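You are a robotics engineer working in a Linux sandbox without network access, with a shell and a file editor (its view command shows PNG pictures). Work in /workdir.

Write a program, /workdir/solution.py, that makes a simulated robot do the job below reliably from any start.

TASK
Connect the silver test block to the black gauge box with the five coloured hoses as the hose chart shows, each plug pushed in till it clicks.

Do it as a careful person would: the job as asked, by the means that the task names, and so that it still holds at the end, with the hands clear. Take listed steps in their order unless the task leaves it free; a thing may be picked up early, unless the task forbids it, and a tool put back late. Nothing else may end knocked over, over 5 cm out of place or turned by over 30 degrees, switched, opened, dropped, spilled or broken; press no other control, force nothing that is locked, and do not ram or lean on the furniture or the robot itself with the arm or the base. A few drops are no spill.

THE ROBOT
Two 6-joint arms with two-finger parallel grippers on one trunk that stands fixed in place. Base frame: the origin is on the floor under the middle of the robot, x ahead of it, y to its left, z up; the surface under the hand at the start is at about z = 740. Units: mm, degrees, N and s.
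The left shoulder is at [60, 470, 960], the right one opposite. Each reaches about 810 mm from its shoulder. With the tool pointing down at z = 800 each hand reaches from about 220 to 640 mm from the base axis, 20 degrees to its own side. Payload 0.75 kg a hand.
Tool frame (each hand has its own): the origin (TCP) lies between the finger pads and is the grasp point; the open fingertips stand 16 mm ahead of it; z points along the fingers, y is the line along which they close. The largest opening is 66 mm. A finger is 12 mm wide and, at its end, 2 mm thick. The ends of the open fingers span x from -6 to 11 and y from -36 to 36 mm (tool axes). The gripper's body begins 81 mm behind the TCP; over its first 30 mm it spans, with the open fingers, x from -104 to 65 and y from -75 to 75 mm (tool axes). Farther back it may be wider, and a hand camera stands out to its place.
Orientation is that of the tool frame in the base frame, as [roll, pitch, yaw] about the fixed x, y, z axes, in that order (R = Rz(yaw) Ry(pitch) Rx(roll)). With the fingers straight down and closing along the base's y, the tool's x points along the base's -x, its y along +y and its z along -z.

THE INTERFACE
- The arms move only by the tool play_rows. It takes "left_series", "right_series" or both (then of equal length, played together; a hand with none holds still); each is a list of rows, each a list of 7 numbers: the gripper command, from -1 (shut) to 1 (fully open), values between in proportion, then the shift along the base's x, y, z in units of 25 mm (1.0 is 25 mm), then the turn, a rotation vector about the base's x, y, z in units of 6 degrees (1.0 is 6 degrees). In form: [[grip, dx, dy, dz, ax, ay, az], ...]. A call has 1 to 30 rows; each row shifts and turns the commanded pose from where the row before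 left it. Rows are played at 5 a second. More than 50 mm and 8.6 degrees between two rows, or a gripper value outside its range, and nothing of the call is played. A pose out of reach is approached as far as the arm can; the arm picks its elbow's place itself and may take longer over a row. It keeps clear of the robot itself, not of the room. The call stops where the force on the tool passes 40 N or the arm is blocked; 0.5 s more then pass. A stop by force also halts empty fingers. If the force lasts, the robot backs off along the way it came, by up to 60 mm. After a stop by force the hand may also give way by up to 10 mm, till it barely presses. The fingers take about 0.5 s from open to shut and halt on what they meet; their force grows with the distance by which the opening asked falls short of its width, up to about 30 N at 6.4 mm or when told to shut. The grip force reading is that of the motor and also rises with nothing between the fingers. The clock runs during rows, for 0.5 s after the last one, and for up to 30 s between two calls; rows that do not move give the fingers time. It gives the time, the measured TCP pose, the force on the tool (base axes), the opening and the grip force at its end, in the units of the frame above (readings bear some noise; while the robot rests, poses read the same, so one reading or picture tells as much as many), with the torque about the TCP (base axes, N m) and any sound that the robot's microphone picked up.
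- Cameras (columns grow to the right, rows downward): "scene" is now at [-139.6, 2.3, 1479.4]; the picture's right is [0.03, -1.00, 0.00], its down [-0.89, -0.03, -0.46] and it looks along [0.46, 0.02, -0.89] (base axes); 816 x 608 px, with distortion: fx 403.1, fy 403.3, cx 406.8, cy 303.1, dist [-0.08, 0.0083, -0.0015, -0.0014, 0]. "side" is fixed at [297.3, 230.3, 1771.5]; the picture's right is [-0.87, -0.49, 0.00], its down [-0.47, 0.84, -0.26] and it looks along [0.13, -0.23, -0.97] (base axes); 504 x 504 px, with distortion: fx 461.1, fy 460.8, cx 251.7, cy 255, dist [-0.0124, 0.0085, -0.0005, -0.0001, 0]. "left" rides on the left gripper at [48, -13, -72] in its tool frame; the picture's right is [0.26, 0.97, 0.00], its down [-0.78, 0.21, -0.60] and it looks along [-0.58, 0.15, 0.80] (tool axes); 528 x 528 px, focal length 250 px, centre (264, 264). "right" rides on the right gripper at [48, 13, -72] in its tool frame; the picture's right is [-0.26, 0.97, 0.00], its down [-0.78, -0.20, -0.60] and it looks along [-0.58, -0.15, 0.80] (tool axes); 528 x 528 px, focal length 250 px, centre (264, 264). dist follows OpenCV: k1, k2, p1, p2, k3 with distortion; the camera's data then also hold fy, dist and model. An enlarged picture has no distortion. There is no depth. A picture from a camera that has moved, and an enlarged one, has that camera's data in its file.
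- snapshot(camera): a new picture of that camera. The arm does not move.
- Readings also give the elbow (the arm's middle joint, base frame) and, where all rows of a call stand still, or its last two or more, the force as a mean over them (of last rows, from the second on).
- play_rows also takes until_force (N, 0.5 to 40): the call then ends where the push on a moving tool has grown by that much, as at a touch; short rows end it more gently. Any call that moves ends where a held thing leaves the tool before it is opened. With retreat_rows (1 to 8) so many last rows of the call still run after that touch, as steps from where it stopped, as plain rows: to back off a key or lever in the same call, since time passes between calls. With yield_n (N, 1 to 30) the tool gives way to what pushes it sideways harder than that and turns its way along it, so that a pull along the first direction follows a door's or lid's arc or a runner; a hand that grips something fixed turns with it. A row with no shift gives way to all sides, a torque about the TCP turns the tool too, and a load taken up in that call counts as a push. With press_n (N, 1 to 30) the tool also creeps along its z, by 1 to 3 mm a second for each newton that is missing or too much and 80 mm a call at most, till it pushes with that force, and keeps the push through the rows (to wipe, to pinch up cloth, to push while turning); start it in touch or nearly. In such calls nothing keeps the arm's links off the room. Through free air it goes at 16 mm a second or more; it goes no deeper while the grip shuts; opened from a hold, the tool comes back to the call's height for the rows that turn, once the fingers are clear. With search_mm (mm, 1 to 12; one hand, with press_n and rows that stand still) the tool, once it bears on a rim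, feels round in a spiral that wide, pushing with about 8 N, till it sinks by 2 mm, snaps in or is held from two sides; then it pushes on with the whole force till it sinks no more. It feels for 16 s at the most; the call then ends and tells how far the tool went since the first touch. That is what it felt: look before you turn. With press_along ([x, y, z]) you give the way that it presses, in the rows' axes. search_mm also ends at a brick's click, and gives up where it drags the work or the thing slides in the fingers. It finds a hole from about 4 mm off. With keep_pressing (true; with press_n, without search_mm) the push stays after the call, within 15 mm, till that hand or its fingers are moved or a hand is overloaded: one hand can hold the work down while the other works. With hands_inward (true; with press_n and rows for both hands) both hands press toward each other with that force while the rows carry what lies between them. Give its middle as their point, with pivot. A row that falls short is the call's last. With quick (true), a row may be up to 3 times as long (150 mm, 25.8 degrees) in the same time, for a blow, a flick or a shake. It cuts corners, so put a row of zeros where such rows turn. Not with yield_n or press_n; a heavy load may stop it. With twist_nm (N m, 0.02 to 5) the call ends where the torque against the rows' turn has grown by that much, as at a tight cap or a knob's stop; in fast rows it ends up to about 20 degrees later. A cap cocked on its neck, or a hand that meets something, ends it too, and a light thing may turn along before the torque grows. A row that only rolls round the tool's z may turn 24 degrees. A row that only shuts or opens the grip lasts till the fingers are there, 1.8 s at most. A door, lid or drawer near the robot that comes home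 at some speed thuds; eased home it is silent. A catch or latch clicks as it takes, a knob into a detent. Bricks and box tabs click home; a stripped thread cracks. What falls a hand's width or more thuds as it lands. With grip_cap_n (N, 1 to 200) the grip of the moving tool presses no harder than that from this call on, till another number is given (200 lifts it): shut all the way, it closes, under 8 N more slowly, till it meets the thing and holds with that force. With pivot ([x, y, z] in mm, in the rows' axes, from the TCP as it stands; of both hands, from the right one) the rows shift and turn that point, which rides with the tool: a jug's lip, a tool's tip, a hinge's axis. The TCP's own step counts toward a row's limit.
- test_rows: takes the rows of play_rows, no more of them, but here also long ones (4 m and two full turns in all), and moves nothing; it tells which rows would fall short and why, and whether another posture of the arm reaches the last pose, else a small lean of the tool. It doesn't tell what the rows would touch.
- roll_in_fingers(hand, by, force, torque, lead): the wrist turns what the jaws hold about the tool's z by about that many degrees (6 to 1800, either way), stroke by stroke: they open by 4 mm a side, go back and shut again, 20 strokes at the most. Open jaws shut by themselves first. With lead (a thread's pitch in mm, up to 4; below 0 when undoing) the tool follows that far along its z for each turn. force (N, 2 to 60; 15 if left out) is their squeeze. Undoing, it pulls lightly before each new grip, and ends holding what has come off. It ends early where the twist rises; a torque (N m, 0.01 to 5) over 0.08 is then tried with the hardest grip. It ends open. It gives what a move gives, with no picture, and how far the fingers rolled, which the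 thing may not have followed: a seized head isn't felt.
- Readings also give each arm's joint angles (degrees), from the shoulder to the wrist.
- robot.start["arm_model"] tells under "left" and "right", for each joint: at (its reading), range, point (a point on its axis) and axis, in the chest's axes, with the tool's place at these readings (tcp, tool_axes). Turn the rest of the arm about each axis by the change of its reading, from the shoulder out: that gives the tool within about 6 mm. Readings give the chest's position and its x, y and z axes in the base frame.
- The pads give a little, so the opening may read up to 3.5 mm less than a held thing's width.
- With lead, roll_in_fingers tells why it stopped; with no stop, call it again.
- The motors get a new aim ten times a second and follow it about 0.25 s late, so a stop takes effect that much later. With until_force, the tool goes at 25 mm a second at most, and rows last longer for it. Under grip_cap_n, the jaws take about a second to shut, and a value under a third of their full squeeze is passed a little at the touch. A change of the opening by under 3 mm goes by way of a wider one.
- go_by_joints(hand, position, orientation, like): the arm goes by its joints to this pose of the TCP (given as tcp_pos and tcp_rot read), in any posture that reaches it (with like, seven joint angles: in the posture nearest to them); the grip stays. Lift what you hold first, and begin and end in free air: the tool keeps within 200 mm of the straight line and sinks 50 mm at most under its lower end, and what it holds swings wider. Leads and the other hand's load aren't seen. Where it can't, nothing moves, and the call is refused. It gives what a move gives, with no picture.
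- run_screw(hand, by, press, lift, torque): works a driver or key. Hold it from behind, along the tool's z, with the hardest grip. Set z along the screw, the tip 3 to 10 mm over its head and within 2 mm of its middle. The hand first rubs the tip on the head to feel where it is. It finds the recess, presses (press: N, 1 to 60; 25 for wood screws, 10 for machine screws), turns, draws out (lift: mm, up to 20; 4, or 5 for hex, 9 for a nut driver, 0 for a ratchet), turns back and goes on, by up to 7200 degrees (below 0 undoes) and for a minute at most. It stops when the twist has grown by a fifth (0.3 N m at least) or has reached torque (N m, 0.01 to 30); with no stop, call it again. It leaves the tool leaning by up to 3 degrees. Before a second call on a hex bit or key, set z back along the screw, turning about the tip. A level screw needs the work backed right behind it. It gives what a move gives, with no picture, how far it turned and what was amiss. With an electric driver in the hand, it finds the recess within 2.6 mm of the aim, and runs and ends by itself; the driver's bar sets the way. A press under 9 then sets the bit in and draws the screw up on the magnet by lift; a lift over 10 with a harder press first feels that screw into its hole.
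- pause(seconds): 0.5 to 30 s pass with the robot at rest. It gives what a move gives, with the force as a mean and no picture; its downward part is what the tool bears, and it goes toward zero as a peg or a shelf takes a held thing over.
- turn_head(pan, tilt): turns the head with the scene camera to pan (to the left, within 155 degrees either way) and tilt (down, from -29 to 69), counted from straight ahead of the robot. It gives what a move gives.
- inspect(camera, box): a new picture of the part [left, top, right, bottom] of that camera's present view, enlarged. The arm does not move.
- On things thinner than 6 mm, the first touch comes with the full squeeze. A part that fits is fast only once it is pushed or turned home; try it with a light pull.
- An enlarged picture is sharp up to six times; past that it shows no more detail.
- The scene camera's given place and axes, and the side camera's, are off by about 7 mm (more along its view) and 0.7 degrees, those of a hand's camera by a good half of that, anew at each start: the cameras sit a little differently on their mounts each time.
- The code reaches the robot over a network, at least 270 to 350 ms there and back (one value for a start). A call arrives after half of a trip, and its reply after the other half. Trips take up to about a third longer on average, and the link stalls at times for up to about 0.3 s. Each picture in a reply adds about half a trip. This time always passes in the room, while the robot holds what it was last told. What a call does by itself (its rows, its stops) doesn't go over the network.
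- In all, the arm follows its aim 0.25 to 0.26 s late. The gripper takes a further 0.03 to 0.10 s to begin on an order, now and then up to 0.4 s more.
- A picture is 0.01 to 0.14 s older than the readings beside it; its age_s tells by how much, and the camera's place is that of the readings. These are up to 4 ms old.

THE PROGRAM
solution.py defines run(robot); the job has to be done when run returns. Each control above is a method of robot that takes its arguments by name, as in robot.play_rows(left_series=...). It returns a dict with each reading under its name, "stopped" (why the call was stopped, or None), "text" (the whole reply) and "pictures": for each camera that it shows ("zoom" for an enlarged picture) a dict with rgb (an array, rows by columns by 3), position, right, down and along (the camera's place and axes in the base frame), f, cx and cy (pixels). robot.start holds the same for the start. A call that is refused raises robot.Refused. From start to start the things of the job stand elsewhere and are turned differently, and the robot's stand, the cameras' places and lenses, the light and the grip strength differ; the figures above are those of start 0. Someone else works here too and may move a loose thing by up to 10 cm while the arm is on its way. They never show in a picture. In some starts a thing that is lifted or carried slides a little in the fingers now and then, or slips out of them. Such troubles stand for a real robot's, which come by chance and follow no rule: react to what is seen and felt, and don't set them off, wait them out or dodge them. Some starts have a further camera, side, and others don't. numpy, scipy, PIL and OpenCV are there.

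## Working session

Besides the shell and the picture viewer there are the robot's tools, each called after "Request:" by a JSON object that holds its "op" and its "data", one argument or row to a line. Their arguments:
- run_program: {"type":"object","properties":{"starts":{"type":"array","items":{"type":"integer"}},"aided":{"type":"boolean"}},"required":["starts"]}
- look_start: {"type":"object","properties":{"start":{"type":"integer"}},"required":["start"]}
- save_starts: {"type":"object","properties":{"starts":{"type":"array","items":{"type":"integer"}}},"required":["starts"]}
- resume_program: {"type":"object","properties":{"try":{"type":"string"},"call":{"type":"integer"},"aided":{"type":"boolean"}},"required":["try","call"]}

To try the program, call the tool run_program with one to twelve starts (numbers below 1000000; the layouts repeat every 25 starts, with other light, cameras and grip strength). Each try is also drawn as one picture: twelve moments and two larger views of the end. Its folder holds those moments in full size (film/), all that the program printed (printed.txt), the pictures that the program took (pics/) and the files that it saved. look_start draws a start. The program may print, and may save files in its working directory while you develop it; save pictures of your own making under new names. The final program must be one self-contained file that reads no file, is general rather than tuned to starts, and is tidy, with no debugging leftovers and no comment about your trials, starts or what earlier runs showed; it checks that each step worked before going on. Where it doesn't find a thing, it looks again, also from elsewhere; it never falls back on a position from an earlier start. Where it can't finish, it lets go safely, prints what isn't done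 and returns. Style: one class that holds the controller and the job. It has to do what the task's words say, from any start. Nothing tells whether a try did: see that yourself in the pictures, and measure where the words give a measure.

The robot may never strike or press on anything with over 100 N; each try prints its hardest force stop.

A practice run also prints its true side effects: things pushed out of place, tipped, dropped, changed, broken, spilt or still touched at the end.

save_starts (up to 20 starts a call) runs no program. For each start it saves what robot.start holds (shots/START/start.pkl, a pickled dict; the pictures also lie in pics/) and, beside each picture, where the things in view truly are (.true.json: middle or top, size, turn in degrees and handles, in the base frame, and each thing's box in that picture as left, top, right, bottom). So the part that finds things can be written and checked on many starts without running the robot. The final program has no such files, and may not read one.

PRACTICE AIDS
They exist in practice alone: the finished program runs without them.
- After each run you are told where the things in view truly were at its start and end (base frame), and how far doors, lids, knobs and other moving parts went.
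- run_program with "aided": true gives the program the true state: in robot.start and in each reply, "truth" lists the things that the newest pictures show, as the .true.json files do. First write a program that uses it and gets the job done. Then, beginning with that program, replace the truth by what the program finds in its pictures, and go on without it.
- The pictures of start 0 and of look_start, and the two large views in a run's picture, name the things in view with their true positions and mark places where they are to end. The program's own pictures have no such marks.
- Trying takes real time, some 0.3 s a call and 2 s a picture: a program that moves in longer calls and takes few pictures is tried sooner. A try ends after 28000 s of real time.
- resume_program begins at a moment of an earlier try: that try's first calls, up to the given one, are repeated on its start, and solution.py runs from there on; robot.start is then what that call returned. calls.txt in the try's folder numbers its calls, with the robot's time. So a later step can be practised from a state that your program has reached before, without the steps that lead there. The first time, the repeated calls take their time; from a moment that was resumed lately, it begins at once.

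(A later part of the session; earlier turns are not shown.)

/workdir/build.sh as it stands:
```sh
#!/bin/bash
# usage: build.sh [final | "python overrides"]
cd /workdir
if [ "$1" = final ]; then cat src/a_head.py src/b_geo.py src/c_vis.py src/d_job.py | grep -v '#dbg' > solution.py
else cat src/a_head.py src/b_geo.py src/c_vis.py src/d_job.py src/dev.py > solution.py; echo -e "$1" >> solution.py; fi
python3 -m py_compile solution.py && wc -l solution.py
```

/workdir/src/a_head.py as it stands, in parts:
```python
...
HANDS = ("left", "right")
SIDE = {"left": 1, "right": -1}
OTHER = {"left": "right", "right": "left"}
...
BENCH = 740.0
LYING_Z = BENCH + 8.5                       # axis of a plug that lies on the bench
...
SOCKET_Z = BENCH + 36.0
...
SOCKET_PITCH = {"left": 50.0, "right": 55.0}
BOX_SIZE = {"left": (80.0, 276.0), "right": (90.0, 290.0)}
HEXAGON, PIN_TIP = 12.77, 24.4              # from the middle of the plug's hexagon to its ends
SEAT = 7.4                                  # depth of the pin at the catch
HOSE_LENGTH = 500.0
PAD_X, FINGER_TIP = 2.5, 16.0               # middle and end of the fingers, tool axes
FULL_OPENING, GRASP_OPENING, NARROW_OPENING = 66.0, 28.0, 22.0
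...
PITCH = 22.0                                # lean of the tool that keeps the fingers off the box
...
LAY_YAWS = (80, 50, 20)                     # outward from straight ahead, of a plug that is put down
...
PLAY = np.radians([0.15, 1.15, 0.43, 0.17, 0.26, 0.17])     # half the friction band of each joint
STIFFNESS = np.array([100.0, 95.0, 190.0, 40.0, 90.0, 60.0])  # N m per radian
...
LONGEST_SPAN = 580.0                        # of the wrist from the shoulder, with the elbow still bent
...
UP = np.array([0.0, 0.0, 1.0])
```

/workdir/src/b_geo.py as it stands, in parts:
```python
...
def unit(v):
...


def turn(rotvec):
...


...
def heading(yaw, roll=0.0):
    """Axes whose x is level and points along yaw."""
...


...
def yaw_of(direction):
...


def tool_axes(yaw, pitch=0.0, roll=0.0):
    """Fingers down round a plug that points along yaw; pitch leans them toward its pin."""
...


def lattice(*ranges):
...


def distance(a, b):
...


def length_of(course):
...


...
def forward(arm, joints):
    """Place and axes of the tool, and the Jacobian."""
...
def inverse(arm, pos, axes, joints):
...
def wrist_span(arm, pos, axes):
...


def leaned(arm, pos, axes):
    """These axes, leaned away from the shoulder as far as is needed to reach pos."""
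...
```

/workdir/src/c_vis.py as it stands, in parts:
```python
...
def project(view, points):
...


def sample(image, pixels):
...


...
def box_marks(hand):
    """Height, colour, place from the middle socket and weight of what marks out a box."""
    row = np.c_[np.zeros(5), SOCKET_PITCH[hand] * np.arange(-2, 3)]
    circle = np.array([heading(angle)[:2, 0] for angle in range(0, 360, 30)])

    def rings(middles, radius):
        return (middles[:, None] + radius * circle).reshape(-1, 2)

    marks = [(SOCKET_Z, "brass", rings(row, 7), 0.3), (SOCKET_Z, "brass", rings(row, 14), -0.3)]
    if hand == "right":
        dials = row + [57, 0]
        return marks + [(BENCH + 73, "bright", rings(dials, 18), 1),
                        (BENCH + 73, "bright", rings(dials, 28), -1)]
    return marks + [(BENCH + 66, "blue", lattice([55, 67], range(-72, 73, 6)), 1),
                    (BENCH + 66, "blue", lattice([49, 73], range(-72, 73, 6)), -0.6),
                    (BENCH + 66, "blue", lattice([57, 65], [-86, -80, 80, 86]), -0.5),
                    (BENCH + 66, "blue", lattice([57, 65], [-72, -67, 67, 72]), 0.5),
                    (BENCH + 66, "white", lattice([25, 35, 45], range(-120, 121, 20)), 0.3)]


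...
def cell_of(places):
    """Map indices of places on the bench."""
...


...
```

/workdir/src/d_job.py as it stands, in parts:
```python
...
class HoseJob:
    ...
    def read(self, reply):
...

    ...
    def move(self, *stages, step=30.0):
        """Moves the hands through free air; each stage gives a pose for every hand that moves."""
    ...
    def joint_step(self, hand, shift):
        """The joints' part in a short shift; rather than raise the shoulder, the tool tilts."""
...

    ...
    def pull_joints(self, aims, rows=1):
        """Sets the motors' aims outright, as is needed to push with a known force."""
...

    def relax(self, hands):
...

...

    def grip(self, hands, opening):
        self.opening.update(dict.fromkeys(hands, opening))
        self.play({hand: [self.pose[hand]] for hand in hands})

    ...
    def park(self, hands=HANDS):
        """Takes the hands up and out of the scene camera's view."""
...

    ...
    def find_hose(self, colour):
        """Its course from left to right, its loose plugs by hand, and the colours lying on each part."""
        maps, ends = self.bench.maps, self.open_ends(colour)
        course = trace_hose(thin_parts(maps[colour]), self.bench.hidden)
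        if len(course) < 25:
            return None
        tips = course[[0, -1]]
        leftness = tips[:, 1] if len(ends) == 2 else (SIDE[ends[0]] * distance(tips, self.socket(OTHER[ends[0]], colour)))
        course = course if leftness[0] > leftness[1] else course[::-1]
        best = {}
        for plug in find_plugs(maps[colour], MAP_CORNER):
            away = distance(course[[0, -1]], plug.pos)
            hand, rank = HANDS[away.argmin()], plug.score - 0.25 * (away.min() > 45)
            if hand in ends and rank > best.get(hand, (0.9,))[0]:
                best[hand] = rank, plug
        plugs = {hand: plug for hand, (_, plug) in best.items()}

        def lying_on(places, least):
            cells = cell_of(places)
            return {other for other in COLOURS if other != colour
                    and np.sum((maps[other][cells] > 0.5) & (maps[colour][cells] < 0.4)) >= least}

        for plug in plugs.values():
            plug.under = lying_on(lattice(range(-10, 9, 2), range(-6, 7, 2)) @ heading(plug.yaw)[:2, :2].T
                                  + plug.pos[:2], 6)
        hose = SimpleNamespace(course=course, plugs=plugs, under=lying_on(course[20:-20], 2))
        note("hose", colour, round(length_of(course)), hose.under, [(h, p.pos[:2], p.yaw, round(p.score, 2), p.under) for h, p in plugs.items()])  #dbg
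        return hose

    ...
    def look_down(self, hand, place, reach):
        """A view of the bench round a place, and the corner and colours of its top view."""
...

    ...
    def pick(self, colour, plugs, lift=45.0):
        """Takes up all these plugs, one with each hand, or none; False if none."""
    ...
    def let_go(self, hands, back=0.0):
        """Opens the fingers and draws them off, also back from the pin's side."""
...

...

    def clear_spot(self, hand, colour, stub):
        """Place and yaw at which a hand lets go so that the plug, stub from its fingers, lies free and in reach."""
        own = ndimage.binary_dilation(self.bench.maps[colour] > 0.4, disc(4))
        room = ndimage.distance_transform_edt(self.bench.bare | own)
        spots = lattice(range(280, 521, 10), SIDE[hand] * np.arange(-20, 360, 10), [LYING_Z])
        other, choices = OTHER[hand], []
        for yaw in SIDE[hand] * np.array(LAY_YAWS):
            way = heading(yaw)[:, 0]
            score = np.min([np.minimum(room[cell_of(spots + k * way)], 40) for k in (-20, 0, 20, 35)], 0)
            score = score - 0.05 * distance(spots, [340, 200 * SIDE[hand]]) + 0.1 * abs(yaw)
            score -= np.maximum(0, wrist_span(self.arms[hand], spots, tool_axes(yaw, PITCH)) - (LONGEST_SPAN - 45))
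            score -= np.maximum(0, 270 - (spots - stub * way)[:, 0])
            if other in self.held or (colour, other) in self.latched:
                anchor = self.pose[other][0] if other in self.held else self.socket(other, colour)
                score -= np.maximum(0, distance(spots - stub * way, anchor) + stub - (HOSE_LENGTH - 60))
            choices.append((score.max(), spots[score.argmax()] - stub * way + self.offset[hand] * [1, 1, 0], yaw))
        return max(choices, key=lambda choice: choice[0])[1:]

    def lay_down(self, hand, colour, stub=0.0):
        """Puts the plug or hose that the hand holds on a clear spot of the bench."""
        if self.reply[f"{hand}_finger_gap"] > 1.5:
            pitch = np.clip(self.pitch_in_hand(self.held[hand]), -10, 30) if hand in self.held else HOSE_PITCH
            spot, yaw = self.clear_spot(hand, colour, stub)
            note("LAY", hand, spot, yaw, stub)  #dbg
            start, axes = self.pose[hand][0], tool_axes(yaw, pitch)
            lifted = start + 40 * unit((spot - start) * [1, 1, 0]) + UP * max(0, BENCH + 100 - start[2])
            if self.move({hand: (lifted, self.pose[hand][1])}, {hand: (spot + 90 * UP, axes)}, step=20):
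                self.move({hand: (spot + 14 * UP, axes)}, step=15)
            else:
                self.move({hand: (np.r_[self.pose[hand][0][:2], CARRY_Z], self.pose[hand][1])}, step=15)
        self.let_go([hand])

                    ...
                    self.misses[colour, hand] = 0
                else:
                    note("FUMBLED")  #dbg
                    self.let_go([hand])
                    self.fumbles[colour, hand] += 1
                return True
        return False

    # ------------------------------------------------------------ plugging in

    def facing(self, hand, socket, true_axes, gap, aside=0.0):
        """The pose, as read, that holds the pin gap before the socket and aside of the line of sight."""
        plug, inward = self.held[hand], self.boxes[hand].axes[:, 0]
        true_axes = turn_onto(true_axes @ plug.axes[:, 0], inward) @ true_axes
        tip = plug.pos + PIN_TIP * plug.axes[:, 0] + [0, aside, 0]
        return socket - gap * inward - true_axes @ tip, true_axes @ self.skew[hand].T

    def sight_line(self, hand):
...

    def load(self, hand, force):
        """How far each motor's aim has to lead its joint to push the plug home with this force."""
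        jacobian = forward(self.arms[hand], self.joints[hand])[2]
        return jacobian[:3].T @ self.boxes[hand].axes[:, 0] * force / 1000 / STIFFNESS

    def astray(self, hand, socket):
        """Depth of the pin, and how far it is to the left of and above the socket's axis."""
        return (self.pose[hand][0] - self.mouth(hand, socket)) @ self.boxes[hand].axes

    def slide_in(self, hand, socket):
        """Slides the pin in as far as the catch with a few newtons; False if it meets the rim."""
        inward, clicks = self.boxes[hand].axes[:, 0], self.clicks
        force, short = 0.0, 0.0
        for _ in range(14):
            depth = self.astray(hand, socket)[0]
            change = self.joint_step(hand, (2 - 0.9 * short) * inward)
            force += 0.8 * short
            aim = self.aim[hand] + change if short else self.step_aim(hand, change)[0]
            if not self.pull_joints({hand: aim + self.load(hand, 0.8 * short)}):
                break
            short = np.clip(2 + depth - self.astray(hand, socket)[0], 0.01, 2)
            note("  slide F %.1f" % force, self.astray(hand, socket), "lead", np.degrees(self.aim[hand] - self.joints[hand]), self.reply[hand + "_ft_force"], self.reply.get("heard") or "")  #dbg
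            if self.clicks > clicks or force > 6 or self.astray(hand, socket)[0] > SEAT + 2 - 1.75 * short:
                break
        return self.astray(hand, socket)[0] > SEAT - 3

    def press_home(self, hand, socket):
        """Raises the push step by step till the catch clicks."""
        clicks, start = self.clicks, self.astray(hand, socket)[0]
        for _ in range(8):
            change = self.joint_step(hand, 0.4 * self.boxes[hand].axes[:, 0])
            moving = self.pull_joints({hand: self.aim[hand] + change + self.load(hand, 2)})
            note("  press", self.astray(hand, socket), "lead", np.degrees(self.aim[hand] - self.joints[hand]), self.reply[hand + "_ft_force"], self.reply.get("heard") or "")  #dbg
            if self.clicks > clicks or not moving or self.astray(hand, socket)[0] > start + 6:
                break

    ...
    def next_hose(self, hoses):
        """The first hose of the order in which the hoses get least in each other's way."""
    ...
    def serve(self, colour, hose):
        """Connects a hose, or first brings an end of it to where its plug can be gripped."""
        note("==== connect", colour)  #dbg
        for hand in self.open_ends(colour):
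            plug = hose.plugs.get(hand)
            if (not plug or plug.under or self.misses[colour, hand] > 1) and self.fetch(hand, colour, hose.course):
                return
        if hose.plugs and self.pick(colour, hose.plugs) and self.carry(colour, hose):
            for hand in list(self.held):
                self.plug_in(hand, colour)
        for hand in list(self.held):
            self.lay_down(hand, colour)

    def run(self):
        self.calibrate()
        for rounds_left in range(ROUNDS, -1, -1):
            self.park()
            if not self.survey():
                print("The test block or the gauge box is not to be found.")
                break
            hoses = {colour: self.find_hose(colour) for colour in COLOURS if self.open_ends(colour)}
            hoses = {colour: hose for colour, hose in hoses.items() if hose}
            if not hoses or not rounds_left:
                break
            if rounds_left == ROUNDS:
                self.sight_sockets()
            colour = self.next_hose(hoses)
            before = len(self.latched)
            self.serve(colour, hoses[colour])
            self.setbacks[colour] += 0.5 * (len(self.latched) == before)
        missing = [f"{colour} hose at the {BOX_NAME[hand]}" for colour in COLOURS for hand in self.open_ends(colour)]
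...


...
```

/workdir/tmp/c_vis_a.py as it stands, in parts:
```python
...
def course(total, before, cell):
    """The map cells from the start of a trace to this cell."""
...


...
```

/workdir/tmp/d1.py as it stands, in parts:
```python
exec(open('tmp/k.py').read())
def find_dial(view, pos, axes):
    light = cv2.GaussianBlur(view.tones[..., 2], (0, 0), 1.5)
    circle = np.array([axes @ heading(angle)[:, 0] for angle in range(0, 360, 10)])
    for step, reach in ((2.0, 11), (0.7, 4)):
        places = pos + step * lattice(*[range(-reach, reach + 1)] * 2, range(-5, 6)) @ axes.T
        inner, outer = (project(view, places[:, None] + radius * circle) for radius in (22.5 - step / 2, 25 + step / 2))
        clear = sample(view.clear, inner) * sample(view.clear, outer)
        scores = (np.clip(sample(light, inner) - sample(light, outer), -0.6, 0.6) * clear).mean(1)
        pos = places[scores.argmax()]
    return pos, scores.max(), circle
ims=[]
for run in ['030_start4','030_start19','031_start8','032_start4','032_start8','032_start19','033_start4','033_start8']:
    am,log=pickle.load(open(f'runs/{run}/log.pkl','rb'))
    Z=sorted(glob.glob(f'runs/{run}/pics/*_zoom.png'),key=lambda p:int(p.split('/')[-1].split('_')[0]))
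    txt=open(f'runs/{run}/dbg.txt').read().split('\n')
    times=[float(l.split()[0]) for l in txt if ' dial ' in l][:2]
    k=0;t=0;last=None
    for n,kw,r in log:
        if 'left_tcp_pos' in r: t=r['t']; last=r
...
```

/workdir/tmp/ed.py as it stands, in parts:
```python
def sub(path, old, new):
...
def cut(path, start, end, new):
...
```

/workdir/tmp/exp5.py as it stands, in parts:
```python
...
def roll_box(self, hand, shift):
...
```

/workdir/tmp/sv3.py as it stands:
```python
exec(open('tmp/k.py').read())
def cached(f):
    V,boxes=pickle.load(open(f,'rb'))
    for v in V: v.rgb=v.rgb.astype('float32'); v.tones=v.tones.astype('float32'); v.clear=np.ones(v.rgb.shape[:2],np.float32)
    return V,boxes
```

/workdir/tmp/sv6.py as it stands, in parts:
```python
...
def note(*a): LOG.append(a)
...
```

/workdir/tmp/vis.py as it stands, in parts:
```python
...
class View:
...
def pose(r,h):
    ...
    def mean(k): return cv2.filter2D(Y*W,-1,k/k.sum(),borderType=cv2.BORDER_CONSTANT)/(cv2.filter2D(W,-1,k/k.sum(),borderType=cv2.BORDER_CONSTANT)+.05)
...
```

View /workdir/tmp/a.png

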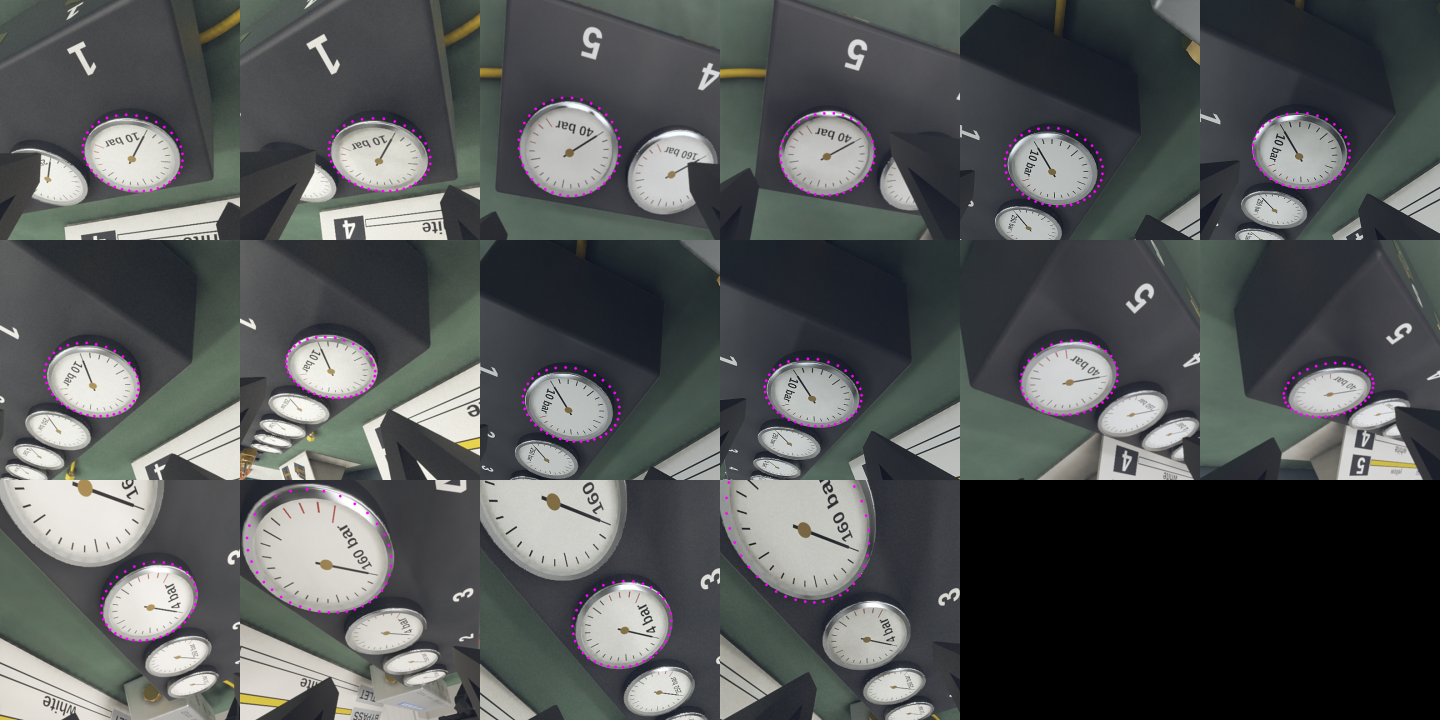

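```bash
cd /workdir; cat tmp/ed.py; cp -r src tmp/src_v6; cat > tmp/e1.py <<'E'
exec(open('tmp/ed.py').read())
sub(H,'''BOX_SIZE = {"left": (80.0, 276.0), "right": (90.0, 290.0)}
''','''BOX_SIZE = {"left": (80.0, 276.0), "right": (90.0, 290.0)}
DIAL = np.array([57.0, 0.0, 37.0])          # top of a gauge's dial, from its socket
''')
sub(V,'''        dials = row + [57, 0]
''','''        dials = row + DIAL[:2]
''')
sub(V,'''        return marks + [(BENCH + 73, "bright", rings(dials, 18), 1),
                        (BENCH + 73, "bright", rings(dials, 28), -1)]''','''        return marks + [(SOCKET_Z + DIAL[2], "bright", rings(dials, 18), 1),
                        (SOCKET_Z + DIAL[2], "bright", rings(dials, 28), -1)]''')
s=open(V).read().rstrip('\n')+'''


def find_dial(view, pos, axes):
    """The middle of a dial's face that is known to within two cm; or None."""
    light = cv2.GaussianBlur(view.tones[..., 2], (0, 0), 1.5)
    circle = np.array([axes @ heading(angle)[:, 0] for angle in range(0, 360, 10)])
    for step, reach in ((2.0, 10), (0.7, 4)):
        places = pos + step * lattice(*[range(-reach, reach + 1)] * 2, range(-7, 8)) @ axes.T
        inner, outer = (project(view, places[:, None] + radius * circle) for radius in (22.5 - step / 2, 25 + step / 2))
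        contrast = np.clip(sample(light, inner) - sample(light, outer), -0.6, 0.6)
        scores = (contrast * sample(view.clear, inner) * sample(view.clear, outer)).mean(1)
        pos = places[scores.argmax()]
    note("dial", pos, scores.max())  #dbg
    return pos if scores.max() > 0.35 else None


'''
open(V,'w').write(s)
sub(J,'''    def grip(self, hands, opening):''','''    def load(self, hand, force):
        """How far each motor's aim has to lead its joint for the tool to push with this force."""
        return forward(self.arms[hand], self.joints[hand])[2][:3].T @ force / 1000 / STIFFNESS

    def swing(self, hand, pivot, axis, angle):
        """Leads the hand round an axis with as much force as that takes; returns the angle that it got to."""
        arm, (pos, axes) = self.arms[hand], self.pose[hand]
        tangent = np.cross(axis, pos - pivot)
        mm = np.degrees(1 / np.linalg.norm(tangent))
        force = done = 0.0
        while done < angle - 2 * mm and abs(force) < 22:
            ahead = min(done + 8 * mm, angle)
            rot = turn(axis * np.radians(ahead))
            goal, way = pivot + rot @ (pos - pivot), rot @ unit(tangent)
            joints = inverse(arm, goal, leaned(arm, goal, rot @ axes), self.joints[hand])
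            lead = self.load(hand, force * way - 3 * UP) + PLAY * np.sign(joints - self.joints[hand])
            if not self.pull_joints({hand: joints + lead}, 2):
                break
            lag = (goal - self.pose[hand][0]) @ way
            force, done = force + 0.3 * lag, ahead - lag * mm
            note("swing", hand, done, force, (self.pose[hand][0] - goal) @ rot, self.reply[hand + "_ft_force"], self.reply[hand + "_finger_gap"])  #dbg
        return done

    def grip(self, hands, opening):''')
cut(J,'''    def load(self, hand, force):
        """How far each motor's aim has to lead its joint to push the plug home''','''    def astray(''')
sub(J,'self.load(hand, 0.8 * short)','self.load(hand, 0.8 * short * inward)')
sub(J,'''        clicks, start = self.clicks, self.astray(hand, socket)[0]
        for _ in range(8):
            change = self.joint_step(hand, 0.4 * self.boxes[hand].axes[:, 0])
            moving = self.pull_joints({hand: self.aim[hand] + change + self.load(hand, 2)})''','''        inward, clicks, start = self.boxes[hand].axes[:, 0], self.clicks, self.astray(hand, socket)[0]
        for _ in range(8):
            change = self.joint_step(hand, 0.4 * inward) + self.load(hand, 2 * inward)
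            moving = self.pull_joints({hand: self.aim[hand] + change})''')
sub(J,'''        hose = SimpleNamespace(course=course, plugs=plugs, under=lying_on(course[20:-20], 2))
        note("hose", colour, round(length_of(course)), hose.under,''','''        hose = SimpleNamespace(course=course, plugs=plugs, under=lying_on(course[20:-20], 2), pinned=None)
        if len(ends) == 2 and length_of(course) < HOSE_LENGTH - 40 and self.setbacks[colour] < 2:
            box = self.boxes["right"]
            for hand, tip in zip(HANDS, course[[0, -1]]):
                depth, width = (tip - box.pos[:2]) @ box.axes[:2, :2]
                plug_there = hand in plugs and distance(plugs[hand].pos, tip) < 45
                if -14 < depth < 85 and abs(width) < BOX_SIZE["right"][1] / 2 + 20 and not plug_there:
                    hose.pinned = SimpleNamespace(end=hand, at_front=depth < 10)
        note("hose", colour, round(length_of(course)), hose.under, hose.pinned or "",''')
sub(J,'''        """Its course from left to right, its loose plugs by hand, and the colours lying on each part."""''',
'''        """Its course from left to right, its loose plugs by hand, and what lies on each part; or None."""''')
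sub(J,'''    def clear_spot(self, hand, colour, stub):
        """Place and yaw at which a hand lets go so that the plug, stub from its fingers, lies free and in reach."""''','''    def clear_spot(self, hand, colour, stub, side):
        """Place and yaw at which a hand lets go so that the plug, stub from its fingers, lies free on this side."""''')
sub(J,'SIDE[hand] * np.arange(-20, 360, 10), [LYING_Z])','side * np.arange(-20, 360, 10), [LYING_Z])')
sub(J,'for yaw in SIDE[hand] * np.array(LAY_YAWS):','for yaw in side * np.array(LAY_YAWS):')
sub(J,'distance(spots, [340, 200 * SIDE[hand]])','distance(spots, [340, 200 * side])')
sub(J,'def lay_down(self, hand, colour, stub=0.0):','def lay_down(self, hand, colour, stub=0.0, across=False):')
sub(J,'on a clear spot of the bench."""','on a clear spot of its side of the bench, or across."""')
sub(J,'self.clear_spot(hand, colour, stub)','self.clear_spot(hand, colour, stub, SIDE[OTHER[hand] if across else hand])')
sub(J,'''    # ------------------------------------------------------------ plugging in
''','''    def roll_box(self, hand, colour):
        """Pushes the gauge box back at this hand's end, so that its corner rolls off the hose."""
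        box, side = self.boxes["right"], SIDE[hand]
        beside = box.pos + lattice(range(50), [160 * side], [0]) @ box.axes.T
        depth = self.bench.maps[colour][cell_of(beside)].argmax()
        note("ROLL", hand, depth)  #dbg
        start, pivot = box.pos + self.offset[hand] + np.array([[-20, 128 * side, 10], [45, -110 * side, 0]]) @ box.axes.T
        axes = tool_axes(yaw_of(box.axes[:, 0]) + 10 * side, 30)
        self.opening[hand] = 0
        if self.move(*({hand: (start - back * axes[:, 2], axes)} for back in (100, FINGER_TIP)), step=20):
            self.swing(hand, pivot, -side * UP, np.degrees((2 * depth + 35) / 245))
        self.relax([hand])
        self.move({hand: (self.pose[hand][0] - 70 * self.pose[hand][1][:, 2], self.pose[hand][1])}, step=15)

    def take_dial(self, hand):
        """Grips the middle dial of the gauge box from before and behind; False if the fingers missed it."""
        box, arm = self.boxes["right"], self.arms[hand]
        dial = box.pos + box.axes @ DIAL + self.offset[hand]
        leans = sorted(lattice(range(5, 46, 5), range(15, 41, 5)), key=np.linalg.norm)
        choices = [tool_axes(yaw_of(box.axes[:, 0]) - SIDE[hand] * (90 - twist), pitch) for twist, pitch in leans]
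        axes = next((axes for axes in choices if wrist_span(arm, dial, axes) < LONGEST_SPAN - 12), choices[-1])
        corner = axes @ [7.0, 0, FINGER_TIP]
        self.opening[hand] = FULL_OPENING
        self.move({hand: (dial - corner - 80 * axes[:, 2] + 50 * UP, axes)})
        for back, height in ((30, 20), (8, 10)):
            self.move({hand: (dial - corner - back * axes[:, 2] + height * UP, axes)}, step=12)
            view = self.look_down(hand, dial, 45)[0]
            pos, now = self.pose[hand]
            found = find_dial(view, (dial - pos) @ now, now.T)
            if found is None:
                return False
            note("   moved", pos + now @ found - dial)  #dbg
            dial = pos + now @ found
        self.opening[hand] = 60
        self.move(*({hand: (dial - corner + height * UP, axes)} for height in (5, -15)), step=6)
        note("down", self.pose[hand][0] + corner - dial, self.reply[hand + "_ft_force"])  #dbg
        self.relax([hand])
        self.grip([hand], 0)
        return 44 < self.reply[f"{hand}_finger_gap"] < 50

    def draw_out(self, hand, colour, plug):
        """Draws the hose out by this plug while the other hand tips the gauge box onto its front edge."""
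        box, other, tipped = self.boxes["right"], OTHER[hand], 0.0
        if not self.pick(colour, {hand: plug}, lift=15):
            return
        if self.take_dial(other):
            edge = self.pose[other][0] - box.axes @ [DIAL[0], 0, 83]
            tipped = self.swing(other, edge, -box.axes[:, 1], 30)
            if tipped > 25:
                pos, axes = self.pose[hand]
                self.move(*({hand: (np.r_[x, pos[1] + SIDE[hand] * out, pos[2] + up], axes)}
                            for x, out, up in ((pos[0] - 20, 200, 60), (pos[0] - 60, 380, 150))), step=15)
            if self.reply[f"{other}_finger_gap"] > 40:
                self.swing(other, edge, box.axes[:, 1], tipped)
        self.relax([other])
        self.grip([other], 60)
        self.park([other])
        if tipped > 25:
            self.move({hand: (np.array([340, 600 * SIDE[hand], BENCH + 300]), tool_axes(45 * SIDE[hand], PITCH))},
                      {hand: (np.array([300, 250 * SIDE[hand], BENCH + 230]), tool_axes(0, PITCH))})
            self.lay_down(hand, colour, across=True)
        else:
            self.let_go([hand])

    # ------------------------------------------------------------ plugging in
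''')
sub(J,'''        note("==== connect", colour)  #dbg
''','''        note("==== connect", colour)  #dbg
        if hose.pinned:
            free_end = OTHER[hose.pinned.end]
            if hose.pinned.at_front:
                self.roll_box(hose.pinned.end, colour)
            elif free_end in hose.plugs:
                self.draw_out(free_end, colour, hose.plugs[free_end])
            return
''')
sub(J,'''        """Connects a hose, or first brings an end of it to where its plug can be gripped."""''','''        """Connects a hose, or first frees it or brings an end of it to where its plug can be gripped."""''')
sub(J,'''            colour = self.next_hose(hoses)
''','''            colour = next((colour for colour in hoses if hoses[colour].pinned), None) or self.next_hose(hoses)
''')
E
python3 tmp/e1.py && ./build.sh "ROUNDS=3" && cat tmp/sv6.py tmp/sv3.py
```

```text
def sub(path, old, new):
    s=open(path).read(); assert s.count(old)==1,(old,s.count(old)); open(path,'w').write(s.replace(old,new))
def cut(path, start, end, new):
    s=open(path).read(); i=s.index(start); j=s.index(end,i); open(path,'w').write(s[:i]+new+s[j:])
H,G,V,J,D='src/a_head.py','src/b_geo.py','src/c_vis.py','src/d_job.py','src/dev.py'Traceback (most recent call last):
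  File "/workdir/tmp/e1.py", line 55, in <module>
    cut(J,'''    def load(self, hand, force):
    ~~~^^^^^^^^^^^^^^^^^^^^^^^^^^^^^^^^^^^^^^
            """How far each motor's aim has to lead its joint to push the plug home''','''    def astray(''')
            ^^^^^^^^^^^^^^^^^^^^^^^^^^^^^^^^^^^^^^^^^^^^^^^^^^^^^^^^^^^^^^^^^^^^^^^^^^^^^^^^^^^^^^^^^^^^^^^^^
TypeError: cut() missing 1 required positional argument: 'new'
```

```bash
cd /workdir; ls; ls tmp/src_v6 src; cat tmp/e1.py
```

```text
__pycache__
build.sh
pics
runs
shots
solution.py
src
start0
tmp
src:
a_head.py
b_geo.py
c_vis.py
d_job.py
dev.py

tmp/src_v6:
a_head.py
b_geo.py
c_vis.py
d_job.py
dev.py
exec(open('tmp/ed.py').read())
sub(H,'''BOX_SIZE = {"left": (80.0, 276.0), "right": (90.0, 290.0)}
''','''BOX_SIZE = {"left": (80.0, 276.0), "right": (90.0, 290.0)}
DIAL = np.array([57.0, 0.0, 37.0])          # top of a gauge's dial, from its socket
''')
sub(V,'''        dials = row + [57, 0]
''','''        dials = row + DIAL[:2]
''')
sub(V,'''        return marks + [(BENCH + 73, "bright", rings(dials, 18), 1),
                        (BENCH + 73, "bright", rings(dials, 28), -1)]''','''        return marks + [(SOCKET_Z + DIAL[2], "bright", rings(dials, 18), 1),
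                        (SOCKET_Z + DIAL[2], "bright", rings(dials, 28), -1)]''')
s=open(V).read().rstrip('\n')+'''


def find_dial(view, pos, axes):
    """The middle of a dial's face that is known to within two cm; or None."""
    light = cv2.GaussianBlur(view.tones[..., 2], (0, 0), 1.5)
    circle = np.array([axes @ heading(angle)[:, 0] for angle in range(0, 360, 10)])
    for step, reach in ((2.0, 10), (0.7, 4)):
        places = pos + step * lattice(*[range(-reach, reach + 1)] * 2, range(-7, 8)) @ axes.T
        inner, outer = (project(view, places[:, None] + radius * circle) for radius in (22.5 - step / 2, 25 + step / 2))
        contrast = np.clip(sample(light, inner) - sample(light, outer), -0.6, 0.6)
        scores = (contrast * sample(view.clear, inner) * sample(view.clear, outer)).mean(1)
        pos = places[scores.argmax()]
    note("dial", pos, scores.max())  #dbg
    return pos if scores.max() > 0.35 else None


'''
open(V,'w').write(s)
sub(J,'''    def grip(self, hands, opening):''','''    def load(self, hand, force):
        """How far each motor's aim has to lead its joint for the tool to push with this force."""
        return forward(self.arms[hand], self.joints[hand])[2][:3].T @ force / 1000 / STIFFNESS

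    def swing(self, hand, pivot, axis, angle):
        """Leads the hand round an axis with as much force as that takes; returns the angle that it got to."""
        arm, (pos, axes) = self.arms[hand], self.pose[hand]
        tangent = np.cross(axis, pos - pivot)
        mm = np.degrees(1 / np.linalg.norm(tangent))
        force = done = 0.0
        while done < angle - 2 * mm and abs(force) < 22:
            ahead = min(done + 8 * mm, angle)
            rot = turn(axis * np.radians(ahead))
            goal, way = pivot + rot @ (pos - pivot), rot @ unit(tangent)
            joints = inverse(arm, goal, leaned(arm, goal, rot @ axes), self.joints[hand])
            lead = self.load(hand, force * way - 3 * UP) + PLAY * np.sign(joints - self.joints[hand])
            if not self.pull_joints({hand: joints + lead}, 2):
                break
            lag = (goal - self.pose[hand][0]) @ way
            force, done = force + 0.3 * lag, ahead - lag * mm
            note("swing", hand, done, force, (self.pose[hand][0] - goal) @ rot, self.reply[hand + "_ft_force"], self.reply[hand + "_finger_gap"])  #dbg
        return done

    def grip(self, hands, opening):''')
cut(J,'''    def load(self, hand, force):
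        """How far each motor's aim has to lead its joint to push the plug home''','''    def astray(''')
sub(J,'self.load(hand, 0.8 * short)','self.load(hand, 0.8 * short * inward)')
sub(J,'''        clicks, start = self.clicks, self.astray(hand, socket)[0]
        for _ in range(8):
            change = self.joint_step(hand, 0.4 * self.boxes[hand].axes[:, 0])
            moving = self.pull_joints({hand: self.aim[hand] + change + self.load(hand, 2)})''','''        inward, clicks, start = self.boxes[hand].axes[:, 0], self.clicks, self.astray(hand, socket)[0]
        for _ in range(8):
            change = self.joint_step(hand, 0.4 * inward) + self.load(hand, 2 * inward)
            moving = self.pull_joints({hand: self.aim[hand] + change})''')
sub(J,'''        hose = SimpleNamespace(course=course, plugs=plugs, under=lying_on(course[20:-20], 2))
        note("hose", colour, round(length_of(course)), hose.under,''','''        hose = SimpleNamespace(course=course, plugs=plugs, under=lying_on(course[20:-20], 2), pinned=None)
        if len(ends) == 2 and length_of(course) < HOSE_LENGTH - 40 and self.setbacks[colour] < 2:
            box = self.boxes["right"]
            for hand, tip in zip(HANDS, course[[0, -1]]):
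                depth, width = (tip - box.pos[:2]) @ box.axes[:2, :2]
                plug_there = hand in plugs and distance(plugs[hand].pos, tip) < 45
                if -14 < depth < 85 and abs(width) < BOX_SIZE["right"][1] / 2 + 20 and not plug_there:
                    hose.pinned = SimpleNamespace(end=hand, at_front=depth < 10)
        note("hose", colour, round(length_of(course)), hose.under, hose.pinned or "",''')
sub(J,'''        """Its course from left to right, its loose plugs by hand, and the colours lying on each part."""''',
'''        """Its course from left to right, its loose plugs by hand, and what lies on each part; or None."""''')
sub(J,'''    def clear_spot(self, hand, colour, stub):
        """Place and yaw at which a hand lets go so that the plug, stub from its fingers, lies free and in reach."""''','''    def clear_spot(self, hand, colour, stub, side):
        """Place and yaw at which a hand lets go so that the plug, stub from its fingers, lies free on this side."""''')
sub(J,'SIDE[hand] * np.arange(-20, 360, 10), [LYING_Z])','side * np.arange(-20, 360, 10), [LYING_Z])')
sub(J,'for yaw in SIDE[hand] * np.array(LAY_YAWS):','for yaw in side * np.array(LAY_YAWS):')
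sub(J,'distance(spots, [340, 200 * SIDE[hand]])','distance(spots, [340, 200 * side])')
sub(J,'def lay_down(self, hand, colour, stub=0.0):','def lay_down(self, hand, colour, stub=0.0, across=False):')
sub(J,'on a clear spot of the bench."""','on a clear spot of its side of the bench, or across."""')
sub(J,'self.clear_spot(hand, colour, stub)','self.clear_spot(hand, colour, stub, SIDE[OTHER[hand] if across else hand])')
sub(J,'''    # ------------------------------------------------------------ plugging in
''','''    def roll_box(self, hand, colour):
        """Pushes the gauge box back at this hand's end, so that its corner rolls off the hose."""
        box, side = self.boxes["right"], SIDE[hand]
        beside = box.pos + lattice(range(50), [160 * side], [0]) @ box.axes.T
        depth = self.bench.maps[colour][cell_of(beside)].argmax()
        note("ROLL", hand, depth)  #dbg
        start, pivot = box.pos + self.offset[hand] + np.array([[-20, 128 * side, 10], [45, -110 * side, 0]]) @ box.axes.T
        axes = tool_axes(yaw_of(box.axes[:, 0]) + 10 * side, 30)
        self.opening[hand] = 0
        if self.move(*({hand: (start - back * axes[:, 2], axes)} for back in (100, FINGER_TIP)), step=20):
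            self.swing(hand, pivot, -side * UP, np.degrees((2 * depth + 35) / 245))
        self.relax([hand])
        self.move({hand: (self.pose[hand][0] - 70 * self.pose[hand][1][:, 2], self.pose[hand][1])}, step=15)

    def take_dial(self, hand):
        """Grips the middle dial of the gauge box from before and behind; False if the fingers missed it."""
        box, arm = self.boxes["right"], self.arms[hand]
        dial = box.pos + box.axes @ DIAL + self.offset[hand]
        leans = sorted(lattice(range(5, 46, 5), range(15, 41, 5)), key=np.linalg.norm)
        choices = [tool_axes(yaw_of(box.axes[:, 0]) - SIDE[hand] * (90 - twist), pitch) for twist, pitch in leans]
        axes = next((axes for axes in choices if wrist_span(arm, dial, axes) < LONGEST_SPAN - 12), choices[-1])
        corner = axes @ [7.0, 0, FINGER_TIP]
        self.opening[hand] = FULL_OPENING
        self.move({hand: (dial - corner - 80 * axes[:, 2] + 50 * UP, axes)})
        for back, height in ((30, 20), (8, 10)):
            self.move({hand: (dial - corner - back * axes[:, 2] + height * UP, axes)}, step=12)
            view = self.look_down(hand, dial, 45)[0]
            pos, now = self.pose[hand]
            found = find_dial(view, (dial - pos) @ now, now.T)
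            if found is None:
                return False
            note("   moved", pos + now @ found - dial)  #dbg
            dial = pos + now @ found
        self.opening[hand] = 60
        self.move(*({hand: (dial - corner + height * UP, axes)} for height in (5, -15)), step=6)
        note("down", self.pose[hand][0] + corner - dial, self.reply[hand + "_ft_force"])  #dbg
        self.relax([hand])
        self.grip([hand], 0)
        return 44 < self.reply[f"{hand}_finger_gap"] < 50

    def draw_out(self, hand, colour, plug):
        """Draws the hose out by this plug while the other hand tips the gauge box onto its front edge."""
        box, other, tipped = self.boxes["right"], OTHER[hand], 0.0
        if not self.pick(colour, {hand: plug}, lift=15):
            return
        if self.take_dial(other):
            edge = self.pose[other][0] - box.axes @ [DIAL[0], 0, 83]
            tipped = self.swing(other, edge, -box.axes[:, 1], 30)
            if tipped > 25:
                pos, axes = self.pose[hand]
                self.move(*({hand: (np.r_[x, pos[1] + SIDE[hand] * out, pos[2] + up], axes)}
                            for x, out, up in ((pos[0] - 20, 200, 60), (pos[0] - 60, 380, 150))), step=15)
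            if self.reply[f"{other}_finger_gap"] > 40:
                self.swing(other, edge, box.axes[:, 1], tipped)
        self.relax([other])
        self.grip([other], 60)
        self.park([other])
        if tipped > 25:
            self.move({hand: (np.array([340, 600 * SIDE[hand], BENCH + 300]), tool_axes(45 * SIDE[hand], PITCH))},
                      {hand: (np.array([300, 250 * SIDE[hand], BENCH + 230]), tool_axes(0, PITCH))})
            self.lay_down(hand, colour, across=True)
        else:
            self.let_go([hand])

    # ------------------------------------------------------------ plugging in
''')
sub(J,'''        note("==== connect", colour)  #dbg
''','''        note("==== connect", colour)  #dbg
        if hose.pinned:
            free_end = OTHER[hose.pinned.end]
            if hose.pinned.at_front:
                self.roll_box(hose.pinned.end, colour)
            elif free_end in hose.plugs:
                self.draw_out(free_end, colour, hose.plugs[free_end])
            return
''')
sub(J,'''        """Connects a hose, or first brings an end of it to where its plug can be gripped."""''','''        """Connects a hose, or first frees it or brings an end of it to where its plug can be gripped."""''')
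sub(J,'''            colour = self.next_hose(hoses)
''','''            colour = next((colour for colour in hoses if hoses[colour].pinned), None) or self.next_hose(hoses)
''')
```

```bash
cd /workdir; cat tmp/ed.py; cat build.sh
```

```text
def sub(path, old, new):
    s=open(path).read(); assert s.count(old)==1,(old,s.count(old)); open(path,'w').write(s.replace(old,new))
def cut(path, start, end, new):
    s=open(path).read(); i=s.index(start); j=s.index(end,i); open(path,'w').write(s[:i]+new+s[j:])
H,G,V,J,D='src/a_head.py','src/b_geo.py','src/c_vis.py','src/d_job.py','src/dev.py'
#!/bin/bash
# usage: build.sh [final | "python overrides"]
cd /workdir
if [ "$1" = final ]; then cat src/a_head.py src/b_geo.py src/c_vis.py src/d_job.py | grep -v '#dbg' > solution.py
else cat src/a_head.py src/b_geo.py src/c_vis.py src/d_job.py src/dev.py > solution.py; echo -e "$1" >> solution.py; fi
python3 -m py_compile solution.py && wc -l solution.py
```

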